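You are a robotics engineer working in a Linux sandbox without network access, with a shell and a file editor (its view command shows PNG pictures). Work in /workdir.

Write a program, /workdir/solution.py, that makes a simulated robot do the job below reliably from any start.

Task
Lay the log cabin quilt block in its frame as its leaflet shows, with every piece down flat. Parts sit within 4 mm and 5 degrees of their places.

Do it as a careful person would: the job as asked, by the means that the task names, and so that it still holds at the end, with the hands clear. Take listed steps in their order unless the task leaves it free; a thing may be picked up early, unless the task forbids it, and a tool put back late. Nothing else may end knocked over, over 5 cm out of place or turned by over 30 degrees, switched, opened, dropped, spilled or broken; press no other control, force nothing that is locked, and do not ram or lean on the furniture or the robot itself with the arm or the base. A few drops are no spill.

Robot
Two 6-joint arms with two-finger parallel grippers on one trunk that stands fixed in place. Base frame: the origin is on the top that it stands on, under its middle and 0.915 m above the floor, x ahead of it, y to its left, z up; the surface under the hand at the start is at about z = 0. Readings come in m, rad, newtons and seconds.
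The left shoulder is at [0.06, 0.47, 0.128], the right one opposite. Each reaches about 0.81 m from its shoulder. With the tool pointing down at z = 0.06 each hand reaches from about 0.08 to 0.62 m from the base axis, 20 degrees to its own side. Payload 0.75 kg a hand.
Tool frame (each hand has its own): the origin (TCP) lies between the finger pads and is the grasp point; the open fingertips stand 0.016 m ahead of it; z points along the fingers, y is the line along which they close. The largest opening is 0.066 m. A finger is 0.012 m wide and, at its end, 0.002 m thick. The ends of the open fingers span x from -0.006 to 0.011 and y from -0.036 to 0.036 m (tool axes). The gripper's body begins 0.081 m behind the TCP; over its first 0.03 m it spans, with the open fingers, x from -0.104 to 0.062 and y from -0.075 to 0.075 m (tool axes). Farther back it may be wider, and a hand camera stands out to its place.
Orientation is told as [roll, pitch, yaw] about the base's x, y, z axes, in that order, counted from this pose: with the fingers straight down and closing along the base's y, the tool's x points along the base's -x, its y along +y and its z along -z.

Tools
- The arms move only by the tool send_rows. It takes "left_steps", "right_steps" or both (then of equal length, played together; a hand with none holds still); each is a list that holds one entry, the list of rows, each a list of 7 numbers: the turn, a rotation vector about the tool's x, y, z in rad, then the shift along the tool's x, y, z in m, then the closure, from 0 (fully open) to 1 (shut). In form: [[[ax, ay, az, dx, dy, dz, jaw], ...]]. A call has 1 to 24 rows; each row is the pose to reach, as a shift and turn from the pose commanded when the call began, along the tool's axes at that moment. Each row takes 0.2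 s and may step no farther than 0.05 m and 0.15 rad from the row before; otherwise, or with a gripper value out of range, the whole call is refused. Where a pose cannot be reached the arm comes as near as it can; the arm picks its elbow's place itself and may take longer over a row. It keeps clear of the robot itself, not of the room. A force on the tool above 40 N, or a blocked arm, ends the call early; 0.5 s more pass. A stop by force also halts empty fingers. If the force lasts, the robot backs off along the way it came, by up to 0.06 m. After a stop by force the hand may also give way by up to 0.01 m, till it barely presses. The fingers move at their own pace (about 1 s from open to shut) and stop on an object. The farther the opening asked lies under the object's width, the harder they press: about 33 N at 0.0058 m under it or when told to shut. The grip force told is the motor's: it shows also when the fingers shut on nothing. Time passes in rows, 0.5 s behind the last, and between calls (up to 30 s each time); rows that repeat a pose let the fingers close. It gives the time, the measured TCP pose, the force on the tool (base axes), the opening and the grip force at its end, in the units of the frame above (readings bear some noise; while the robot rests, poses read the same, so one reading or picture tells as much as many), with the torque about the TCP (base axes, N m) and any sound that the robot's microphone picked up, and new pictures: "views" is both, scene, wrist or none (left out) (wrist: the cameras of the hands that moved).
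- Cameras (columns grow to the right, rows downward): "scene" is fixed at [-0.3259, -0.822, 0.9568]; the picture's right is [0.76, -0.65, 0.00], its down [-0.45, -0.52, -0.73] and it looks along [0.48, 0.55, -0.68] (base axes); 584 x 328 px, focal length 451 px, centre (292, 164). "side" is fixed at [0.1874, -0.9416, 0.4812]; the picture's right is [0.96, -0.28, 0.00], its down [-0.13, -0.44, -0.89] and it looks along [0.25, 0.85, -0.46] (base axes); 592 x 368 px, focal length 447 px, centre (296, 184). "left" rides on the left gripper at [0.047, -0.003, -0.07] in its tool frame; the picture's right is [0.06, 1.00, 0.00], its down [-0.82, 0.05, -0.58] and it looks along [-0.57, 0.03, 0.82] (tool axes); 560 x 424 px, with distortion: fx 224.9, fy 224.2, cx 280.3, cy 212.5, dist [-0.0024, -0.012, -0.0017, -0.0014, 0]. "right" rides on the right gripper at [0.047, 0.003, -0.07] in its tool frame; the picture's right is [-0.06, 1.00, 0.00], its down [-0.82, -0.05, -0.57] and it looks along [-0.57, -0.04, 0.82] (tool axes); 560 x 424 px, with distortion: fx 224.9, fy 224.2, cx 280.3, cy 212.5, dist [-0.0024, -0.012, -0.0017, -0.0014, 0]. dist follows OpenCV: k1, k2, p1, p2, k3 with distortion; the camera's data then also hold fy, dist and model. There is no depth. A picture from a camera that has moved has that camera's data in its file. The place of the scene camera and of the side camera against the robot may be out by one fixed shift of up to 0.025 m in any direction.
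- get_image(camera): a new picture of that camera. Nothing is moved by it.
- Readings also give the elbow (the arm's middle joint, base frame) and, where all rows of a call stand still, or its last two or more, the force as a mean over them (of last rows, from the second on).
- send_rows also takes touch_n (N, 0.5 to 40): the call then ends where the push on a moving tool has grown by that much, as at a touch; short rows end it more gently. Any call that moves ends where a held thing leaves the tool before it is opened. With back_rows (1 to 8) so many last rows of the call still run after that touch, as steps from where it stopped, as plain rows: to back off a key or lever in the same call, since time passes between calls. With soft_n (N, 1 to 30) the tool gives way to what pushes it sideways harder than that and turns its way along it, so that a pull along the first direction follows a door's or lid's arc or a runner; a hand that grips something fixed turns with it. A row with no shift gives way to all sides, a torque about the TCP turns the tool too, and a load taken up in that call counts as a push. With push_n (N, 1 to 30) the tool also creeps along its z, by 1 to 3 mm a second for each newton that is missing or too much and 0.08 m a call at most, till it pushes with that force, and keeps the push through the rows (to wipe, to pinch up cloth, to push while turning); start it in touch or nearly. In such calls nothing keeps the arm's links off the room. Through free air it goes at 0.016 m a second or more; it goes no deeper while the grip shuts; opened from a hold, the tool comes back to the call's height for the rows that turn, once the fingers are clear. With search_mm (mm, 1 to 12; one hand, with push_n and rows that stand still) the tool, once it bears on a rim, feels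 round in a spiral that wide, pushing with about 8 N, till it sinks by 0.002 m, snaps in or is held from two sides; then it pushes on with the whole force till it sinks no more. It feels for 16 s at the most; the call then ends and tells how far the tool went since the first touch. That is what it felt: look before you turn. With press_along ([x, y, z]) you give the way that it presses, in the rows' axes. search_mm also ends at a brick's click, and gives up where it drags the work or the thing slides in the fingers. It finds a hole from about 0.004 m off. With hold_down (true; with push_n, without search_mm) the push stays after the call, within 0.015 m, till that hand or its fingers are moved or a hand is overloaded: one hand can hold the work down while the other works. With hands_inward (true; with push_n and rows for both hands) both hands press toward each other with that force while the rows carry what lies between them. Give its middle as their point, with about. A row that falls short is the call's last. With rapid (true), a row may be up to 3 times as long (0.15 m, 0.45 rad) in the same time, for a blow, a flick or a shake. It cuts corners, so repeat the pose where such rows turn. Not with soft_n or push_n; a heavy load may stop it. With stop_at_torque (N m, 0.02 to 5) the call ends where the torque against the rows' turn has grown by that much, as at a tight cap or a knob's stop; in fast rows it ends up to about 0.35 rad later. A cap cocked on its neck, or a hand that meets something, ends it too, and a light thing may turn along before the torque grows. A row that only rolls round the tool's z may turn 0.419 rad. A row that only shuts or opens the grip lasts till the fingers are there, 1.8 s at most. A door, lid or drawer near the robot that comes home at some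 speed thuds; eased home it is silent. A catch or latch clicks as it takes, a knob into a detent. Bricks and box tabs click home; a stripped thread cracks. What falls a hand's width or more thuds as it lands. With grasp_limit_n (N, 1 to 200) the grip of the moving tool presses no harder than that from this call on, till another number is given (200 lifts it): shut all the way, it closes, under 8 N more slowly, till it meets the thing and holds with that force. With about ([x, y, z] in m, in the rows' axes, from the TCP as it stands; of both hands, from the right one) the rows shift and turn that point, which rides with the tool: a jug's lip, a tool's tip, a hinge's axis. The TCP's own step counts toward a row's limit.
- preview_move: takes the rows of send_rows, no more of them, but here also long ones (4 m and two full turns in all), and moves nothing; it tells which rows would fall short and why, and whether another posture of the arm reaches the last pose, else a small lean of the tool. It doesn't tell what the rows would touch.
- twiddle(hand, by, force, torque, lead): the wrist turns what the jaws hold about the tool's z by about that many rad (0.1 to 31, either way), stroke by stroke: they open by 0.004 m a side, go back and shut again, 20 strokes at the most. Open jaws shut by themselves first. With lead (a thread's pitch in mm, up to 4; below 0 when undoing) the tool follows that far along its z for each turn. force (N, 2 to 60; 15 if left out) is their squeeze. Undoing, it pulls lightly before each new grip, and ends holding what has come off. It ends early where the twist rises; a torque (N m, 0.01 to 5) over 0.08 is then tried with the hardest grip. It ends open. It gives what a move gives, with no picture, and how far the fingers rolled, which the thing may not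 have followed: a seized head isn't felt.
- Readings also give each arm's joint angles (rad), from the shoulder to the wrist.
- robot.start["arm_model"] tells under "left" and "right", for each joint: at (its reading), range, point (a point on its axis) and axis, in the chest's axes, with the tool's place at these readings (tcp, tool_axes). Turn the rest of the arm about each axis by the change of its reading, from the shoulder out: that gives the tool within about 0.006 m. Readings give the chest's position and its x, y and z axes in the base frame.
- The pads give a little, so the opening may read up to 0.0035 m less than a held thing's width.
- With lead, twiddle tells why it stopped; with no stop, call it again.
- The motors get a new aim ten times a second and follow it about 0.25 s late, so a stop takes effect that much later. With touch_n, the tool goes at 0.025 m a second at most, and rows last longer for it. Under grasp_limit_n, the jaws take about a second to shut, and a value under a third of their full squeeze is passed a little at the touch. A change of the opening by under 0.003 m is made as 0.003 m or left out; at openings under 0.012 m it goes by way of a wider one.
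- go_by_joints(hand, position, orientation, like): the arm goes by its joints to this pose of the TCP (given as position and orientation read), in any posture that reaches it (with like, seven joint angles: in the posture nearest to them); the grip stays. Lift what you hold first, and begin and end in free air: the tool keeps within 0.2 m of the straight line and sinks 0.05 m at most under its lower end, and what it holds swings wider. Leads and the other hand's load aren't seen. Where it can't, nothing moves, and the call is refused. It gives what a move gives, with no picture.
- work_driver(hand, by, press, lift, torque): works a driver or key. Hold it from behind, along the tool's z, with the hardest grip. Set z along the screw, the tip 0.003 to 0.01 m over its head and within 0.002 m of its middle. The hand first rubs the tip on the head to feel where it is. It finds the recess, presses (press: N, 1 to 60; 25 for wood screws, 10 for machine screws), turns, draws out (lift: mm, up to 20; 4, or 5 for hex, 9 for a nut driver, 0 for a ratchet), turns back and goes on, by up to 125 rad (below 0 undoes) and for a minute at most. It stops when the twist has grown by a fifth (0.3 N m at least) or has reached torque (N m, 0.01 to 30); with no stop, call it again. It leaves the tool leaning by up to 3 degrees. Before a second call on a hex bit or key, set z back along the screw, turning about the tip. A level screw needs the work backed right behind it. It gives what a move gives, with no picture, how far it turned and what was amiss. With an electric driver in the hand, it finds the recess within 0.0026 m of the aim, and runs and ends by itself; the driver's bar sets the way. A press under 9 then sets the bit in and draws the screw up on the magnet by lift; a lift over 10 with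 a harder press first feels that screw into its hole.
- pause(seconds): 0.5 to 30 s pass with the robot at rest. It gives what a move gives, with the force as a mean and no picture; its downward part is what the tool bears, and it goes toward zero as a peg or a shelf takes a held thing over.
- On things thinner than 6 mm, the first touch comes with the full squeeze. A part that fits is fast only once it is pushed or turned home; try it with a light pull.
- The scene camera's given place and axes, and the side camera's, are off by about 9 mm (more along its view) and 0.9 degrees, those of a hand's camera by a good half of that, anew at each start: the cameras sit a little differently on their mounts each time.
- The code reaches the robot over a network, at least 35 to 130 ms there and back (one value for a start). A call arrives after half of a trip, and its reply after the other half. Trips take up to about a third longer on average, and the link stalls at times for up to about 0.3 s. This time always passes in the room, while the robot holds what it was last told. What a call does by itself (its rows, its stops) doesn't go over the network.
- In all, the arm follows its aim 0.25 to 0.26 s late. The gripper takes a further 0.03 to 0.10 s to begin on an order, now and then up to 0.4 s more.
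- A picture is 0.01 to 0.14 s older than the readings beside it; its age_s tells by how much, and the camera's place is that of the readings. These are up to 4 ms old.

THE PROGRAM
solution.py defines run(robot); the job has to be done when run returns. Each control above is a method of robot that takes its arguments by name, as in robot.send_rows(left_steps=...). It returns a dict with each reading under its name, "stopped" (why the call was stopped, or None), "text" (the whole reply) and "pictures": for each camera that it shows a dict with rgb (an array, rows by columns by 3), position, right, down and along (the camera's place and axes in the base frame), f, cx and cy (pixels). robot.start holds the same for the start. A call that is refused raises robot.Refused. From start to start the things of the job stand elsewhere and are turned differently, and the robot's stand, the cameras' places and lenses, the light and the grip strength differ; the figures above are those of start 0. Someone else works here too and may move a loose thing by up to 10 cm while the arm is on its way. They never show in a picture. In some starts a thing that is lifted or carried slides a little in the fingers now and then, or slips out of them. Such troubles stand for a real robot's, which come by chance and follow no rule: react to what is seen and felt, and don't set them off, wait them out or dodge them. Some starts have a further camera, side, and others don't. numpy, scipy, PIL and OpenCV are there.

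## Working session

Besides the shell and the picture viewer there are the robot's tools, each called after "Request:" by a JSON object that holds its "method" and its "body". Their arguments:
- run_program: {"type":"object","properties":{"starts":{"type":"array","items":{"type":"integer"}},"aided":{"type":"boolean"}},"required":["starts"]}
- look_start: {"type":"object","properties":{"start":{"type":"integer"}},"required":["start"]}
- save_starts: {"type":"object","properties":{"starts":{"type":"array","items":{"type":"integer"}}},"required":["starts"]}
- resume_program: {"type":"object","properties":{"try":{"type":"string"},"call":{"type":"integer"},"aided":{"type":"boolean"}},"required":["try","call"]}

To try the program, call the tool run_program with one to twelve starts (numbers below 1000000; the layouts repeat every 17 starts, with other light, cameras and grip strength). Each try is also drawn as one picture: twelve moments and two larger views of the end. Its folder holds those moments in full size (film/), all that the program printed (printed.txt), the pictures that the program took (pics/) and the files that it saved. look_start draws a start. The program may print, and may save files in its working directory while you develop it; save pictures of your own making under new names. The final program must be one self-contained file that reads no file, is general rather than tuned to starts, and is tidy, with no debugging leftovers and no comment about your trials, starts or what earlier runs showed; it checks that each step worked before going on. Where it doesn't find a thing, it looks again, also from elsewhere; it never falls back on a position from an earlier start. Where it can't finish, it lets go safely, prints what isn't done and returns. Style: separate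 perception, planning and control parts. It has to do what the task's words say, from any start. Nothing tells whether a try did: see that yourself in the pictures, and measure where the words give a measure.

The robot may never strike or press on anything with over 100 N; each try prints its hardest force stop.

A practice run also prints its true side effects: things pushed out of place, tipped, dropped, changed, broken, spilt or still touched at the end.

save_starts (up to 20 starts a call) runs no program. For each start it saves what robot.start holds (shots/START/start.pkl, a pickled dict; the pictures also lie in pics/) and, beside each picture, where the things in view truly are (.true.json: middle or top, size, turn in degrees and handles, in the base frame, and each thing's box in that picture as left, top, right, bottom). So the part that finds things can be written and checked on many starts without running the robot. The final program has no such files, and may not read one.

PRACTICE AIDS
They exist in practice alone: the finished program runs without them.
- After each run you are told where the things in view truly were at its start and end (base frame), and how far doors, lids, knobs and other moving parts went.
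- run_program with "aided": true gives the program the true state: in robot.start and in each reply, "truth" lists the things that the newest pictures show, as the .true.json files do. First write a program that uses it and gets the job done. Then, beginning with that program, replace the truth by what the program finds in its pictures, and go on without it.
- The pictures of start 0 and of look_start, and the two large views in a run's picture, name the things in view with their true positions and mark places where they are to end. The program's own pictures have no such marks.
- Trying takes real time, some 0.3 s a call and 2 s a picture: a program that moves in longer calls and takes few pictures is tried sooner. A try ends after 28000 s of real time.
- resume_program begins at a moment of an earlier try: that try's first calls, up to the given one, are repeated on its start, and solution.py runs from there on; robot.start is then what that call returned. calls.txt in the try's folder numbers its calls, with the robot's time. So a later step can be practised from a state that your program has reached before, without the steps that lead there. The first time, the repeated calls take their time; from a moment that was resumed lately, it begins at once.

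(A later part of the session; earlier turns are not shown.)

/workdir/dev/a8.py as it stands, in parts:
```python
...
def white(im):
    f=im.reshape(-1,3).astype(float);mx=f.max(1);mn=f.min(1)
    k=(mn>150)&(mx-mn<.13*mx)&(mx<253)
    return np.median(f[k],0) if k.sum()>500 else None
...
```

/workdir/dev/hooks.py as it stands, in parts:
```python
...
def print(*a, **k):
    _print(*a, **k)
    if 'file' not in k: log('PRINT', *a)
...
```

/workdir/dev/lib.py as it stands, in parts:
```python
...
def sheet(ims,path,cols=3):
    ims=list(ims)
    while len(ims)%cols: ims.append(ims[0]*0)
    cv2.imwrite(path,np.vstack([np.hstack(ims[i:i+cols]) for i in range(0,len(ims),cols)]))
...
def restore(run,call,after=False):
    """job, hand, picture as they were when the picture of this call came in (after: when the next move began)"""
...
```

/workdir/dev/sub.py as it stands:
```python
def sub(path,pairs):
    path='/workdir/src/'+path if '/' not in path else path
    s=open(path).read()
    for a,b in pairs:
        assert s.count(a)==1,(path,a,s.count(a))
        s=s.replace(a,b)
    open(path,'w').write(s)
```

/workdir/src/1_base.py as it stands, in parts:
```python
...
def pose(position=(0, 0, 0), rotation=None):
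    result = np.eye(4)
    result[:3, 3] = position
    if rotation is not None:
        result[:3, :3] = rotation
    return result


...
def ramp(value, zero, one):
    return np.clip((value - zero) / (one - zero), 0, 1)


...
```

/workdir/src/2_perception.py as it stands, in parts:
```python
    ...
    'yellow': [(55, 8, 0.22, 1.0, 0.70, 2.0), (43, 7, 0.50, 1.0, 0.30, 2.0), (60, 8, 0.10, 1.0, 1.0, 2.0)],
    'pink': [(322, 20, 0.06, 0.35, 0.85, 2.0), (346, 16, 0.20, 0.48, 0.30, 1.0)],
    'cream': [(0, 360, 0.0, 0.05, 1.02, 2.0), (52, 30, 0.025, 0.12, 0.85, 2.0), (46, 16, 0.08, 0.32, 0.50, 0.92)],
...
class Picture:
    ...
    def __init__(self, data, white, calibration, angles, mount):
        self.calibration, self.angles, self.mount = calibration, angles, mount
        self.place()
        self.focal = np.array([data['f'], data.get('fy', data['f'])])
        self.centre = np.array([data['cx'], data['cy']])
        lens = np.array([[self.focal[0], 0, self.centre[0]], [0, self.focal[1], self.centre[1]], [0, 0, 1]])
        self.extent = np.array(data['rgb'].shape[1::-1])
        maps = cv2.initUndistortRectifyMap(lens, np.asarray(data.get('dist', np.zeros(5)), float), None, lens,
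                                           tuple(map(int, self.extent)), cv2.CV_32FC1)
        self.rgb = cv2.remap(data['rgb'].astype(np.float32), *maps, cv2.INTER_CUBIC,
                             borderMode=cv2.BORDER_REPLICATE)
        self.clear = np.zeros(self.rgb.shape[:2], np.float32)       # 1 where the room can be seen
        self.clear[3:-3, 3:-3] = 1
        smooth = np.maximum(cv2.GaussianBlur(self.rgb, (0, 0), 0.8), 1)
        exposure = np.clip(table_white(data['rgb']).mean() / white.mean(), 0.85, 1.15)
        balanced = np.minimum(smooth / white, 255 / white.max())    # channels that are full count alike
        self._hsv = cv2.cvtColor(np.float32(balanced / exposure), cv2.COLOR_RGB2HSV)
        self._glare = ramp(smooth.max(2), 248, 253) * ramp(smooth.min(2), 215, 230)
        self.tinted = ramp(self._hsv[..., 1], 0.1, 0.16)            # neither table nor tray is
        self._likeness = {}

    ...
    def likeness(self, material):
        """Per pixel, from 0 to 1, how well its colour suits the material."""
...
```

```bash
cd /workdir; cat dev/i1.py; cat dev/lib.py; cat dev/h4.py; ls runs | tail -30
```

```text
exec(open('/workdir/dev/f1.py').read().split("if __name__")[0])
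FITS=[]
_o=Fit.support
def sup(s,*b):
    r=_o(s,*b);FITS.append((r,b[0].pose));return r
Fit.support=sup
def rp(p):
    e=Rotation.from_matrix(p[:3,:3]).as_euler('xyz')/DEG;return np.r_[p[:3,3]/MM,e]
if __name__=='__main__':
  ims=[]
  for a in sys.argv[1:]:
    run,c,name=a.split(':');run=run.replace('_','_start')
    job,h,pic=restore(run,int(c));p=job.scene.pieces[int(name)];FITS.clear();t=time.time()
    f=job.scene.find_anyhow(pic,p,0,.6);print(a,f,len(FITS),'%.1fs'%(time.time()-t),f and (rp(p.pose),p.on_side))
    for r,q in sorted(FITS,key=lambda x:-x[0].merit)[:4]: print('    %.2f e%.2f c%.2f L%.0f'%(r.merit,r.edges,r.colour,r.length),np.array(r.ends),rp(q))
    ims.append(draw(pic,job.scene.bodies(),[p] if f else None,z=1.1,text=a))
  sheet(ims,'/workdir/v/o.jpg',3)
import sys,pickle,glob,json,time
for _f in sorted(glob.glob('/workdir/src/[0-9]_*.py')): exec(compile(open(_f).read(),_f,'exec'))
np.set_printoptions(suppress=True,linewidth=200,precision=3)
def read_cam(p): return pose(p['position'],Rotation.from_matrix(np.c_[p['right'],p['down'],p['along']]).as_matrix())
def draw(pic,bodies,measured=None,z=2,text=''):
    im=np.clip(pic.rgb[...,::-1]*(.6+.4*pic.clear[...,None]),0,255).astype(np.uint8)
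    im=cv2.resize(im,None,fx=z,fy=z,interpolation=cv2.INTER_CUBIC)
    e=Edges(pic,bodies,measured or bodies)
    if len(e.point):
        o,s=e.offsets(2)
        for p,a,b,al in zip(e.pixel,o,s,e.alone):
            c=((0,255,0) if al else (255,255,0)) if abs(a)<(1 if al else 2) and b>9 else (0,0,255)
            cv2.circle(im,tuple(np.int32((p+.5)*z*16-8).tolist()),int(z*10),c,-1,cv2.LINE_AA,4)
    im=np.ascontiguousarray(im[::-1,::-1]);cv2.putText(im,text,(5,18),0,.5,(0,255,255),1,cv2.LINE_AA)
    return im
def sheet(ims,path,cols=3):
    ims=list(ims)
    while len(ims)%cols: ims.append(ims[0]*0)
    cv2.imwrite(path,np.vstack([np.hstack(ims[i:i+cols]) for i in range(0,len(ims),cols)]))
U=np.array([MM]*3+[DEG]*3)
import os
class Replay:
    class Refused(Exception): pass
    def __init__(s,run):
        d=f'/workdir/runs/{run}'; s.start,s.replies=pickle.load(open(d+'/replies.pkl','rb')); s.n=0
        pngs=[f for f in sorted(glob.glob(d+'/pics/*.png'),key=lambda f:int(os.path.basename(f).split('_')[0])) if not os.path.basename(f).startswith('000_')]
        s.png=dict(zip([i for i,(n,_) in enumerate(s.replies) if n=='get_image'],pngs))
    def reply(s,i):
        n,r=s.replies[i]
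        if n=='get_image': r={**r,'pictures':{c:{**p,'rgb':cv2.imread(s.png[i])[...,::-1].copy()} for c,p in r['pictures'].items()}}
        return r
    def __getattr__(s,name):
        def f(**k):
            if s.n>=len(s.replies) or s.replies[s.n][0]!=name: raise KeyboardInterrupt(f'diverged at {s.n}')
            s.n+=1; return s.reply(s.n-1)
        return f
_cache={}
def snaps(run):
    if run not in _cache: _cache[run]=Replay(run),pickle.load(open(f'/workdir/runs/{run}/snaps.pkl','rb'))
    return _cache[run]
def restore(run,call,after=False):
    """job, hand, picture as they were when the picture of this call came in (after: when the next move began)"""
    rb,ss=snaps(run); s=ss[call,after]; job=Job(rb); sc=job.scene
    for h,(est,mount,white,reply) in zip(job.hands,s['hands']):
        h.arm.calibration.estimate=est.copy(); h.camera.mount=mount; h.camera.white=white; h.arm.reply=rb.start if reply<0 else rb.replies[reply][1]
    for b,(p,on,laid) in zip([sc.frame]+sc.pieces,s['bodies']):
        b.pose=p
        if b is not sc.frame: b.on_frame,b.laid=on,laid
    sc.belief.covariance=s['cov'].copy(); hand=job.hands[s['hand']]
    if s['held'] is not None: sc.held=sc.pieces[s['held']]; job.holder=job.hands[s['holder']]; job.grip=s['grip']
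    pic=hand.camera.picture({**hand.arm.reply,'pictures':rb.reply(call-1)['pictures']})
    return job,hand,pic
exec(open('/workdir/dev/lib.py').read())
import re
seen=set();runs=[]
for run in sorted(os.listdir('/workdir/runs'),reverse=True):
    if not os.path.exists(f'/workdir/runs/{run}/snaps.pkl') or run.split('_')[1] in seen or run<'013' or run=='017_start25': continue
    seen.add(run.split('_')[1]);runs.append(run)
SUP=[]
_o=Fit.support
def sup(s,*b):
    r=_o(s,*b);SUP.append(r);return r
Fit.support=sup
for run in runs[int(sys.argv[1])::2]:
    L=open(f'/workdir/runs/{run}/log.txt').read();calls=sorted({int(c) for c in re.findall(r'\[ *(\d+) +\d+\]   find_piece',L)})[:2]
    out=[]
    for c,names in zip(calls,((4,5,6,7,8,9,10,12),(0,1,2,3,11))):
        job,h,pic=restore(run,c);sc=job.scene
        for i,p in enumerate(sc.pieces):
            if p.pose is None:
                SUP.clear();f=sc.find_piece(pic,p)
                if f!=(i in names): out.append(f'{c} {"FALSE" if f else "miss"} {p.name}'+''.join(f' (e{r.edges:.2f} c{r.colour:.2f} {np.round(r.ends,2)})' for r in sorted(SUP,key=lambda r:-r.edges-r.colour)[:1]))
    print(run,'; '.join(out))
014_start3
014_start4
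015_start1
015_start3
015_start6
015_start7
015_start8
015_start9
016_start11
016_start12
016_start13
016_start14
016_start15
016_start16
016_start17
016_start19
016_start20
016_start24
017_start14
017_start15
017_start18
017_start21
017_start22
017_start23
017_start25
017_start26
017_start27
017_start28
017_start29
017_start30
```

```bash
cd /workdir; export OMP_NUM_THREADS=1; cat > dev/i2.py <<'E'
exec(open('/workdir/dev/f1.py').read().split("if __name__")[0])
ims=[]
for a in sys.argv[1:]:
    run,c,name=a.split(':');run=run.replace('_','_start')
    job,h,pic=restore(run,int(c));p=job.scene.pieces[int(name)]
    print(a,h.camera.white,p.pose is not None and p.pose[:3,3])
    im=np.clip(pic.rgb[...,::-1],0,255).astype(np.uint8)[::-1,::-1]
    lk=np.uint8(255*pic.likeness(p.colour)*pic.clear)[::-1,::-1]
    ims+= [cv2.resize(im,None,fx=1.3,fy=1.3),cv2.resize(np.dstack([lk]*3),None,fx=1.3,fy=1.3)]
sheet(ims,'/workdir/v/o.jpg',2)
E
python3 dev/i2.py 016_24:135:3 016_24:137:3 016_24:139:3
```

```text
016_24:135:3 [238.  219.  215.5] False
016_24:137:3 [238.  219.  215.5] False
016_24:139:3 [238.  219.  215.5] False
```

View /workdir/v/o.jpg

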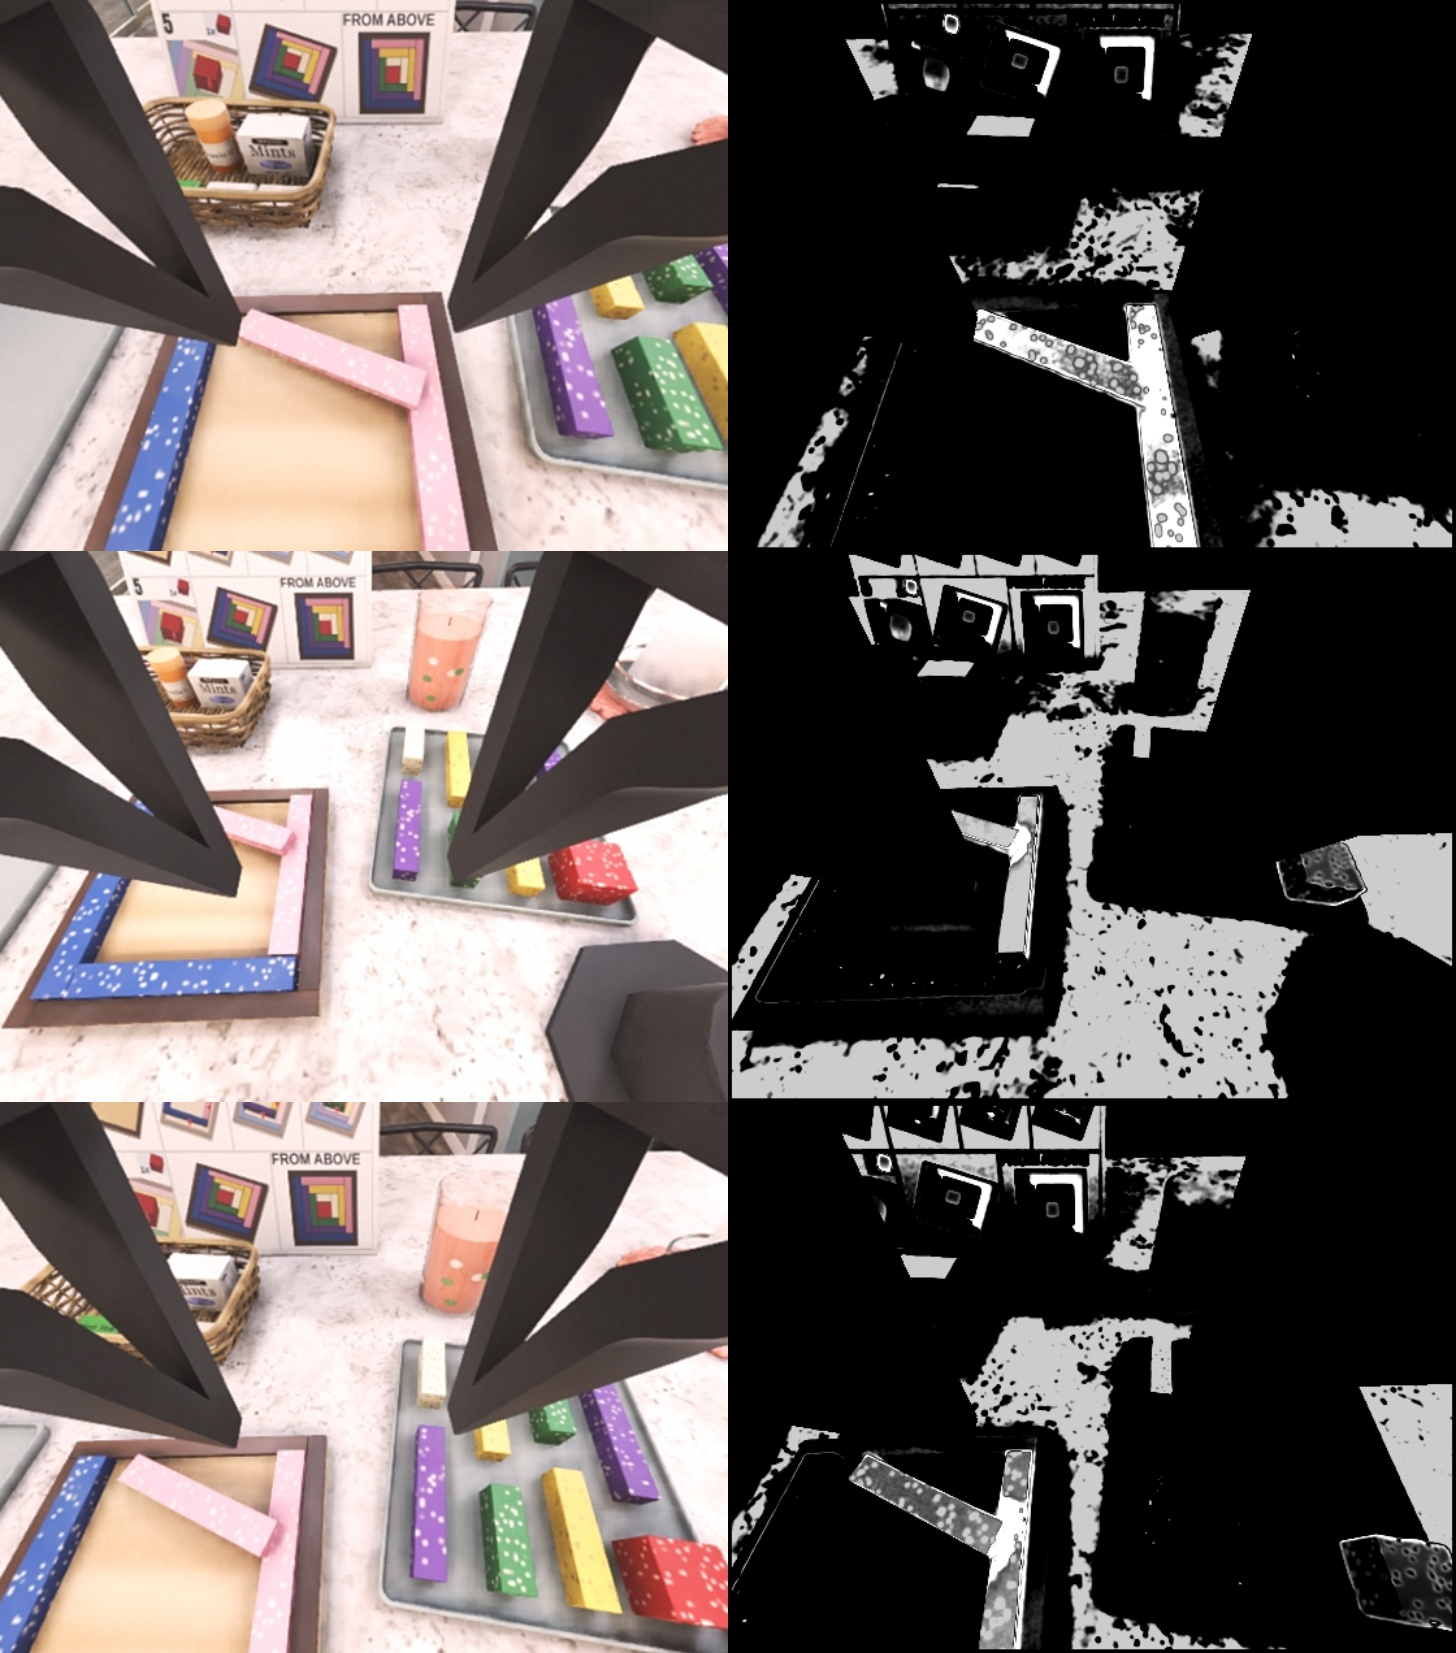

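```bash
cd /workdir; export OMP_NUM_THREADS=1; cat > dev/i3.py <<'E'
exec(open('/workdir/dev/f1.py').read().split("if __name__")[0])
for c,pts in ((135,[(330,345),(380,370),(430,440),(400,230)]),(137,[(260,830-551),(290,900-551),(400,1000-551)]),(139,[(200,1505-1102),(160,1485-1102),(290,1600-1102),(345,1520-1102)])):
    job,h,pic=restore('016_start24',c)
    for x,y in pts:
        x=560-int(x/1.3);y=424-int(y/1.3)
        print(c,np.median(pic.rgb[y-3:y+4,x-3:x+4],axis=(0,1)),np.median(pic._hsv[y-3:y+4,x-3:x+4],axis=(0,1)))
E
python3 dev/i3.py; cat dev/h2.py
```

```text
135 [255. 218. 229.] [305.1   0.1   1.1]
135 [255.  219.  229.1] [304.6   0.1   1.1]
135 [254.8 216.9 227.9] [309.5   0.1   1.1]
135 [255. 240. 239.] [180.    0.    1.1]
137 [254.8 228.7 239.9] [294.6   0.    1.1]
137 [254.9 232.9 242.9] [284.7   0.    1.1]
137 [254.9 253.6 251.5] [180.    0.    1.1]
139 [254.8 220.7 231.9] [298.9   0.1   1.1]
139 [254.7 220.7 231.4] [298.8   0.1   1.1]
139 [254.1 223.6 233.8] [300.    0.1   1.1]
139 [253.9 238.  237.6] [180.    0.    1.1]
exec(open('/workdir/dev/lib.py').read())
import collections
np.set_printoptions(precision=2)
D=collections.defaultdict(list);elb=[]
for d in sorted(glob.glob('/workdir/shots/*')):
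    s=pickle.load(open(d+'/start.pkl','rb'));n=d.split('/')[-1]
    for side in('left','right'):
        elb.append((s[side+'_joint angles'][3],n,side))
        cam=HandCamera(s,Calibration(Chain(s,side)));pic=cam.picture(s)
        for t in json.load(open(f'{d}/pics/000_{side}.true.json'))['things']:
            col=next((e.colour for e in PATTERN if e.name==t['name']),None)
            if col and 'box' in t:
                b=np.array(t['box'],float);c=(b[:2]+b[2:])/2
                if b.min()<0 or b[2]>560 or b[3]>424: continue
                x,y=np.int32(c.round())
                if pic.clear[y-14:y+15,x-14:x+15].min()<1: continue
                sl=np.s_[y-3:y+4,x-1:x+2]
                h=pic._hsv[sl].reshape(-1,3).copy();h[:,0]=wrap(h[:,0]-SHADES[col][-(col=='cream')][0],360)+SHADES[col][-(col=='cream')][0]
                D[col].append((np.median(pic.likeness(col)[sl]),*np.median(h,0),n+side[0],np.median(pic.rgb[sl],axis=(0,1)).astype(int),cam.white.astype(int)))
print(sorted(elb)[:8])
for c,v in D.items():
    a=np.array([x[:4] for x in v]);print(c,len(v),'hue',np.percentile(a[:,1],[0,5,50,95,100]).round(),'sat',np.percentile(a[:,2],[0,5,50,95,100]),'val',np.percentile(a[:,3],[0,5,50,95,100]),'poor',(a[:,0]<.7).sum())
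    for x in sorted(v,key=lambda x:x[0])[:6]:
        if x[0]<.7: print('    ',np.array(x[:4]),*x[4:])
```

```bash
cd /workdir; export OMP_NUM_THREADS=1; cat > /tmp/e.py <<'E'
exec(open('/workdir/dev/sub.py').read())
sub('2_perception.py',[("""        balanced = np.minimum(smooth / white, 255 / white.max())    # channels that are full count alike
""","""        balanced = smooth / white
        balanced += ramp(smooth, 248, 253) * (balanced.max(2, keepdims=True) - balanced)    # a full channel leads
"""),("(322, 20, 0.06, 0.35, 0.85, 2.0)","(318, 24, 0.05, 0.35, 0.85, 2.0)")])
E
python3 /tmp/e.py; python3 dev/h2.py; sed -i 's/sc.find_piece(pic,p)/sc.find_on_tray(pic,p)/' dev/h4.py; python3 dev/i1.py 016_24:135:3 016_24:137:3 016_24:139:3 017_30:377:12
```

```text
[(0.204, '25', 'left'), (0.257, '9', 'left'), (0.279, '120', 'left'), (0.298, '132', 'left'), (0.3, '145', 'left'), (0.311, '131', 'left'), (0.374, '100', 'left'), (0.384, '2', 'left')]
pink 43 hue [259. 321. 332. 336. 347.] sat [0.08 0.09 0.13 0.16 0.19] val [0.97 0.98 1.05 1.17 1.21] poor 2
     [  0.   259.12   0.17   1.21] 114l [209 207 236] [196 208 196]
     [  0.4  347.22   0.13   1.18] 118l [228 192 199] [193 189 189]
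purple 82 hue [259. 261. 266. 270. 274.] sat [0.26 0.28 0.39 0.44 0.47] val [0.7  0.79 0.86 0.99 1.09] poor 0
yellow 83 hue [51. 52. 53. 60. 60.] sat [0.18 0.29 0.4  0.47 0.51] val [1.04 1.05 1.08 1.11 1.16] poor 0
green 70 hue [124. 126. 132. 138. 142.] sat [0.28 0.31 0.36 0.38 0.41] val [0.63 0.7  0.76 0.89 0.99] poor 0
red 22 hue [358. 358. 360. 361. 361.] sat [0.39 0.42 0.54 0.59 0.59] val [0.87 0.87 0.93 1.01 1.13] poor 3
     [  0.47 360.01   0.39   0.97] 127r [201 122 120] [207 201 200]
     [  0.6  359.97   0.42   1.01] 22r [253 129 123] [249 234 221]
     [  0.61 360.6    0.42   0.96] 102r [212 125 125] [220 216 216]
cream 77 hue [  0.   0.  58.  76. 109.] sat [0.   0.   0.03 0.09 0.12] val [0.88 0.96 1.1  1.14 1.2 ] poor 0
blue 2 hue [223. 223. 224. 224. 225.] sat [0.45 0.46 0.51 0.57 0.57] val [0.83 0.84 0.86 0.89 0.89] poor 0
016_24:135:3 True 32 3.4s (array([307.4, -99.3,  32.4,  -2.8,   4.6,  64.2]), False)
    1.25 e0.97 c0.93 L135 [] [316.4 -82.3  10.2  18.9   0.2  65.1]
    1.23 e0.94 c0.96 L390 [] [317.3 -81.6  27.2  -2.6   3.2  64.7]
    1.22 e0.94 c0.95 L284 [0.7] [320.1 -82.6  24.2 159.7   3.8  64.2]
    1.20 e0.92 c0.94 L308 [0.7] [320.5 -83.3  21.3 161.8   5.3  63.8]
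016_24:137:3 False 96 8.3s False
    0.76 e0.53 c0.76 L307 [0.3 0.2] [ 326.  -228.3   42.1   22.2   -0.5   -9.7]
    0.75 e0.55 c0.68 L210 [0] [ 357.7 -185.6   44.5   41.3   18.6   69.8]
    0.70 e0.47 c0.78 L218 [0.2 0.2] [ 324.5 -229.3   41.     3.9    1.7  -10.1]
    0.70 e0.46 c0.79 L272 [0.7 0.4] [ 470.7 -195.3   27.   113.6   -0.2   68.7]
016_24:139:3 True 88 7.2s (array([312. , -91.2,  29.3,  -2.9,   5.5,  63.6]), False)
    1.28 e1.00 c0.93 L405 [0.9 1. ] [312.3 -90.7  28.1 175.2   5.1  63.5]
    1.27 e1.00 c0.93 L283 [0.8 1. ] [312.8 -88.9  24.6  -1.6   4.1  63.6]
    1.27 e0.99 c0.93 L292 [0.9 1. ] [313.  -89.3  25.1 175.7   4.1  63.6]
    1.27 e0.99 c0.93 L297 [0.9 1. ] [312.  -91.2  29.3  -2.9   5.5  63.6]
017_30:377:12 True 48 4.4s (array([ 208.9, -223.8,   26.8,  -25.7,    0. ,    1.1]), False)
    1.25 e0.97 c0.94 L315 [1.  0.8] [ 208.9 -223.8   26.8  154.3    0.     1.1]
    1.25 e0.97 c0.94 L313 [0.8 1. ] [ 209.  -223.8   26.4  -25.7    0.     1. ]
    1.25 e0.97 c0.94 L314 [1.  0.8] [ 209.  -223.8   26.7  154.1    0.     1.1]
    1.25 e0.97 c0.93 L315 [0.9 1. ] [ 209.  -223.8   26.4    0.    25.7   91. ]
```

```bash
cd /workdir; export OMP_NUM_THREADS=1; (python3 dev/h4.py 0 > /tmp/h0.txt & python3 dev/h4.py 1 > /tmp/h1.txt; wait); cat /tmp/h0.txt /tmp/h1.txt
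```

```text
017_start30 
017_start28 11 miss long green log (e0.90 c0.99 [0.25 1.  ])
017_start26 11 miss long purple log (e0.85 c0.83 [0. 1.]); 19 miss short blue log (e0.95 c1.00 [0.75])
017_start22 11 miss long cream log (e0.97 c0.99 [0.25 1.  ]); 11 miss red hearth square; 19 miss short blue log (e0.96 c1.00 [0.88])
017_start18 
017_start14 11 miss long cream log (e0.95 c0.96 [0.23 1.  ])
016_start20 11 miss long cream log (e0.97 c0.99 [0.25 1.  ]); 11 miss red hearth square (e0.79 c0.86 [0.79 0.6 ])
016_start17 11 miss long purple log (e0.91 c0.99 [0.25 1.  ]); 11 miss red hearth square (e0.79 c0.96 [0.24 0.95])
016_start13 
016_start11 11 miss long green log (e0.88 c1.00 [0.25 1.  ])
015_start8 11 miss long purple log (e0.95 c0.99 [0.25 1.  ])
015_start6 
015_start1 11 miss long purple log (e0.89 c0.99 [0.25 1.  ]); 11 miss long cream log (e0.84 c0.90 [0.22 1.  ])
014_start2 
014_start0 
017_start29 11 miss long purple log (e0.92 c0.99 [1.]); 19 miss short blue log (e0.94 c1.00 [1.])
017_start27 
017_start23 
017_start21 
017_start15 11 miss long cream log (e0.38 c0.98 [0.66 0.25])
016_start24 11 miss long cream log (e0.98 c0.99 [0.25 1.  ])
016_start19 
016_start16 19 miss long blue log (e0.93 c1.00 [1.])
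016_start12 19 miss short blue log (e0.94 c1.00 [1.])
015_start9 11 miss long purple log (e0.94 c0.99 [1.]); 19 miss short blue log (e0.94 c1.00 [0.75])
015_start7 
015_start3 11 miss long purple log (e0.87 c0.98 [1.]); 19 miss long blue log (e0.96 c1.00 [1.])
014_start4 
014_start10 11 miss long cream log (e0.39 c0.91 [0.24 0.53])
```

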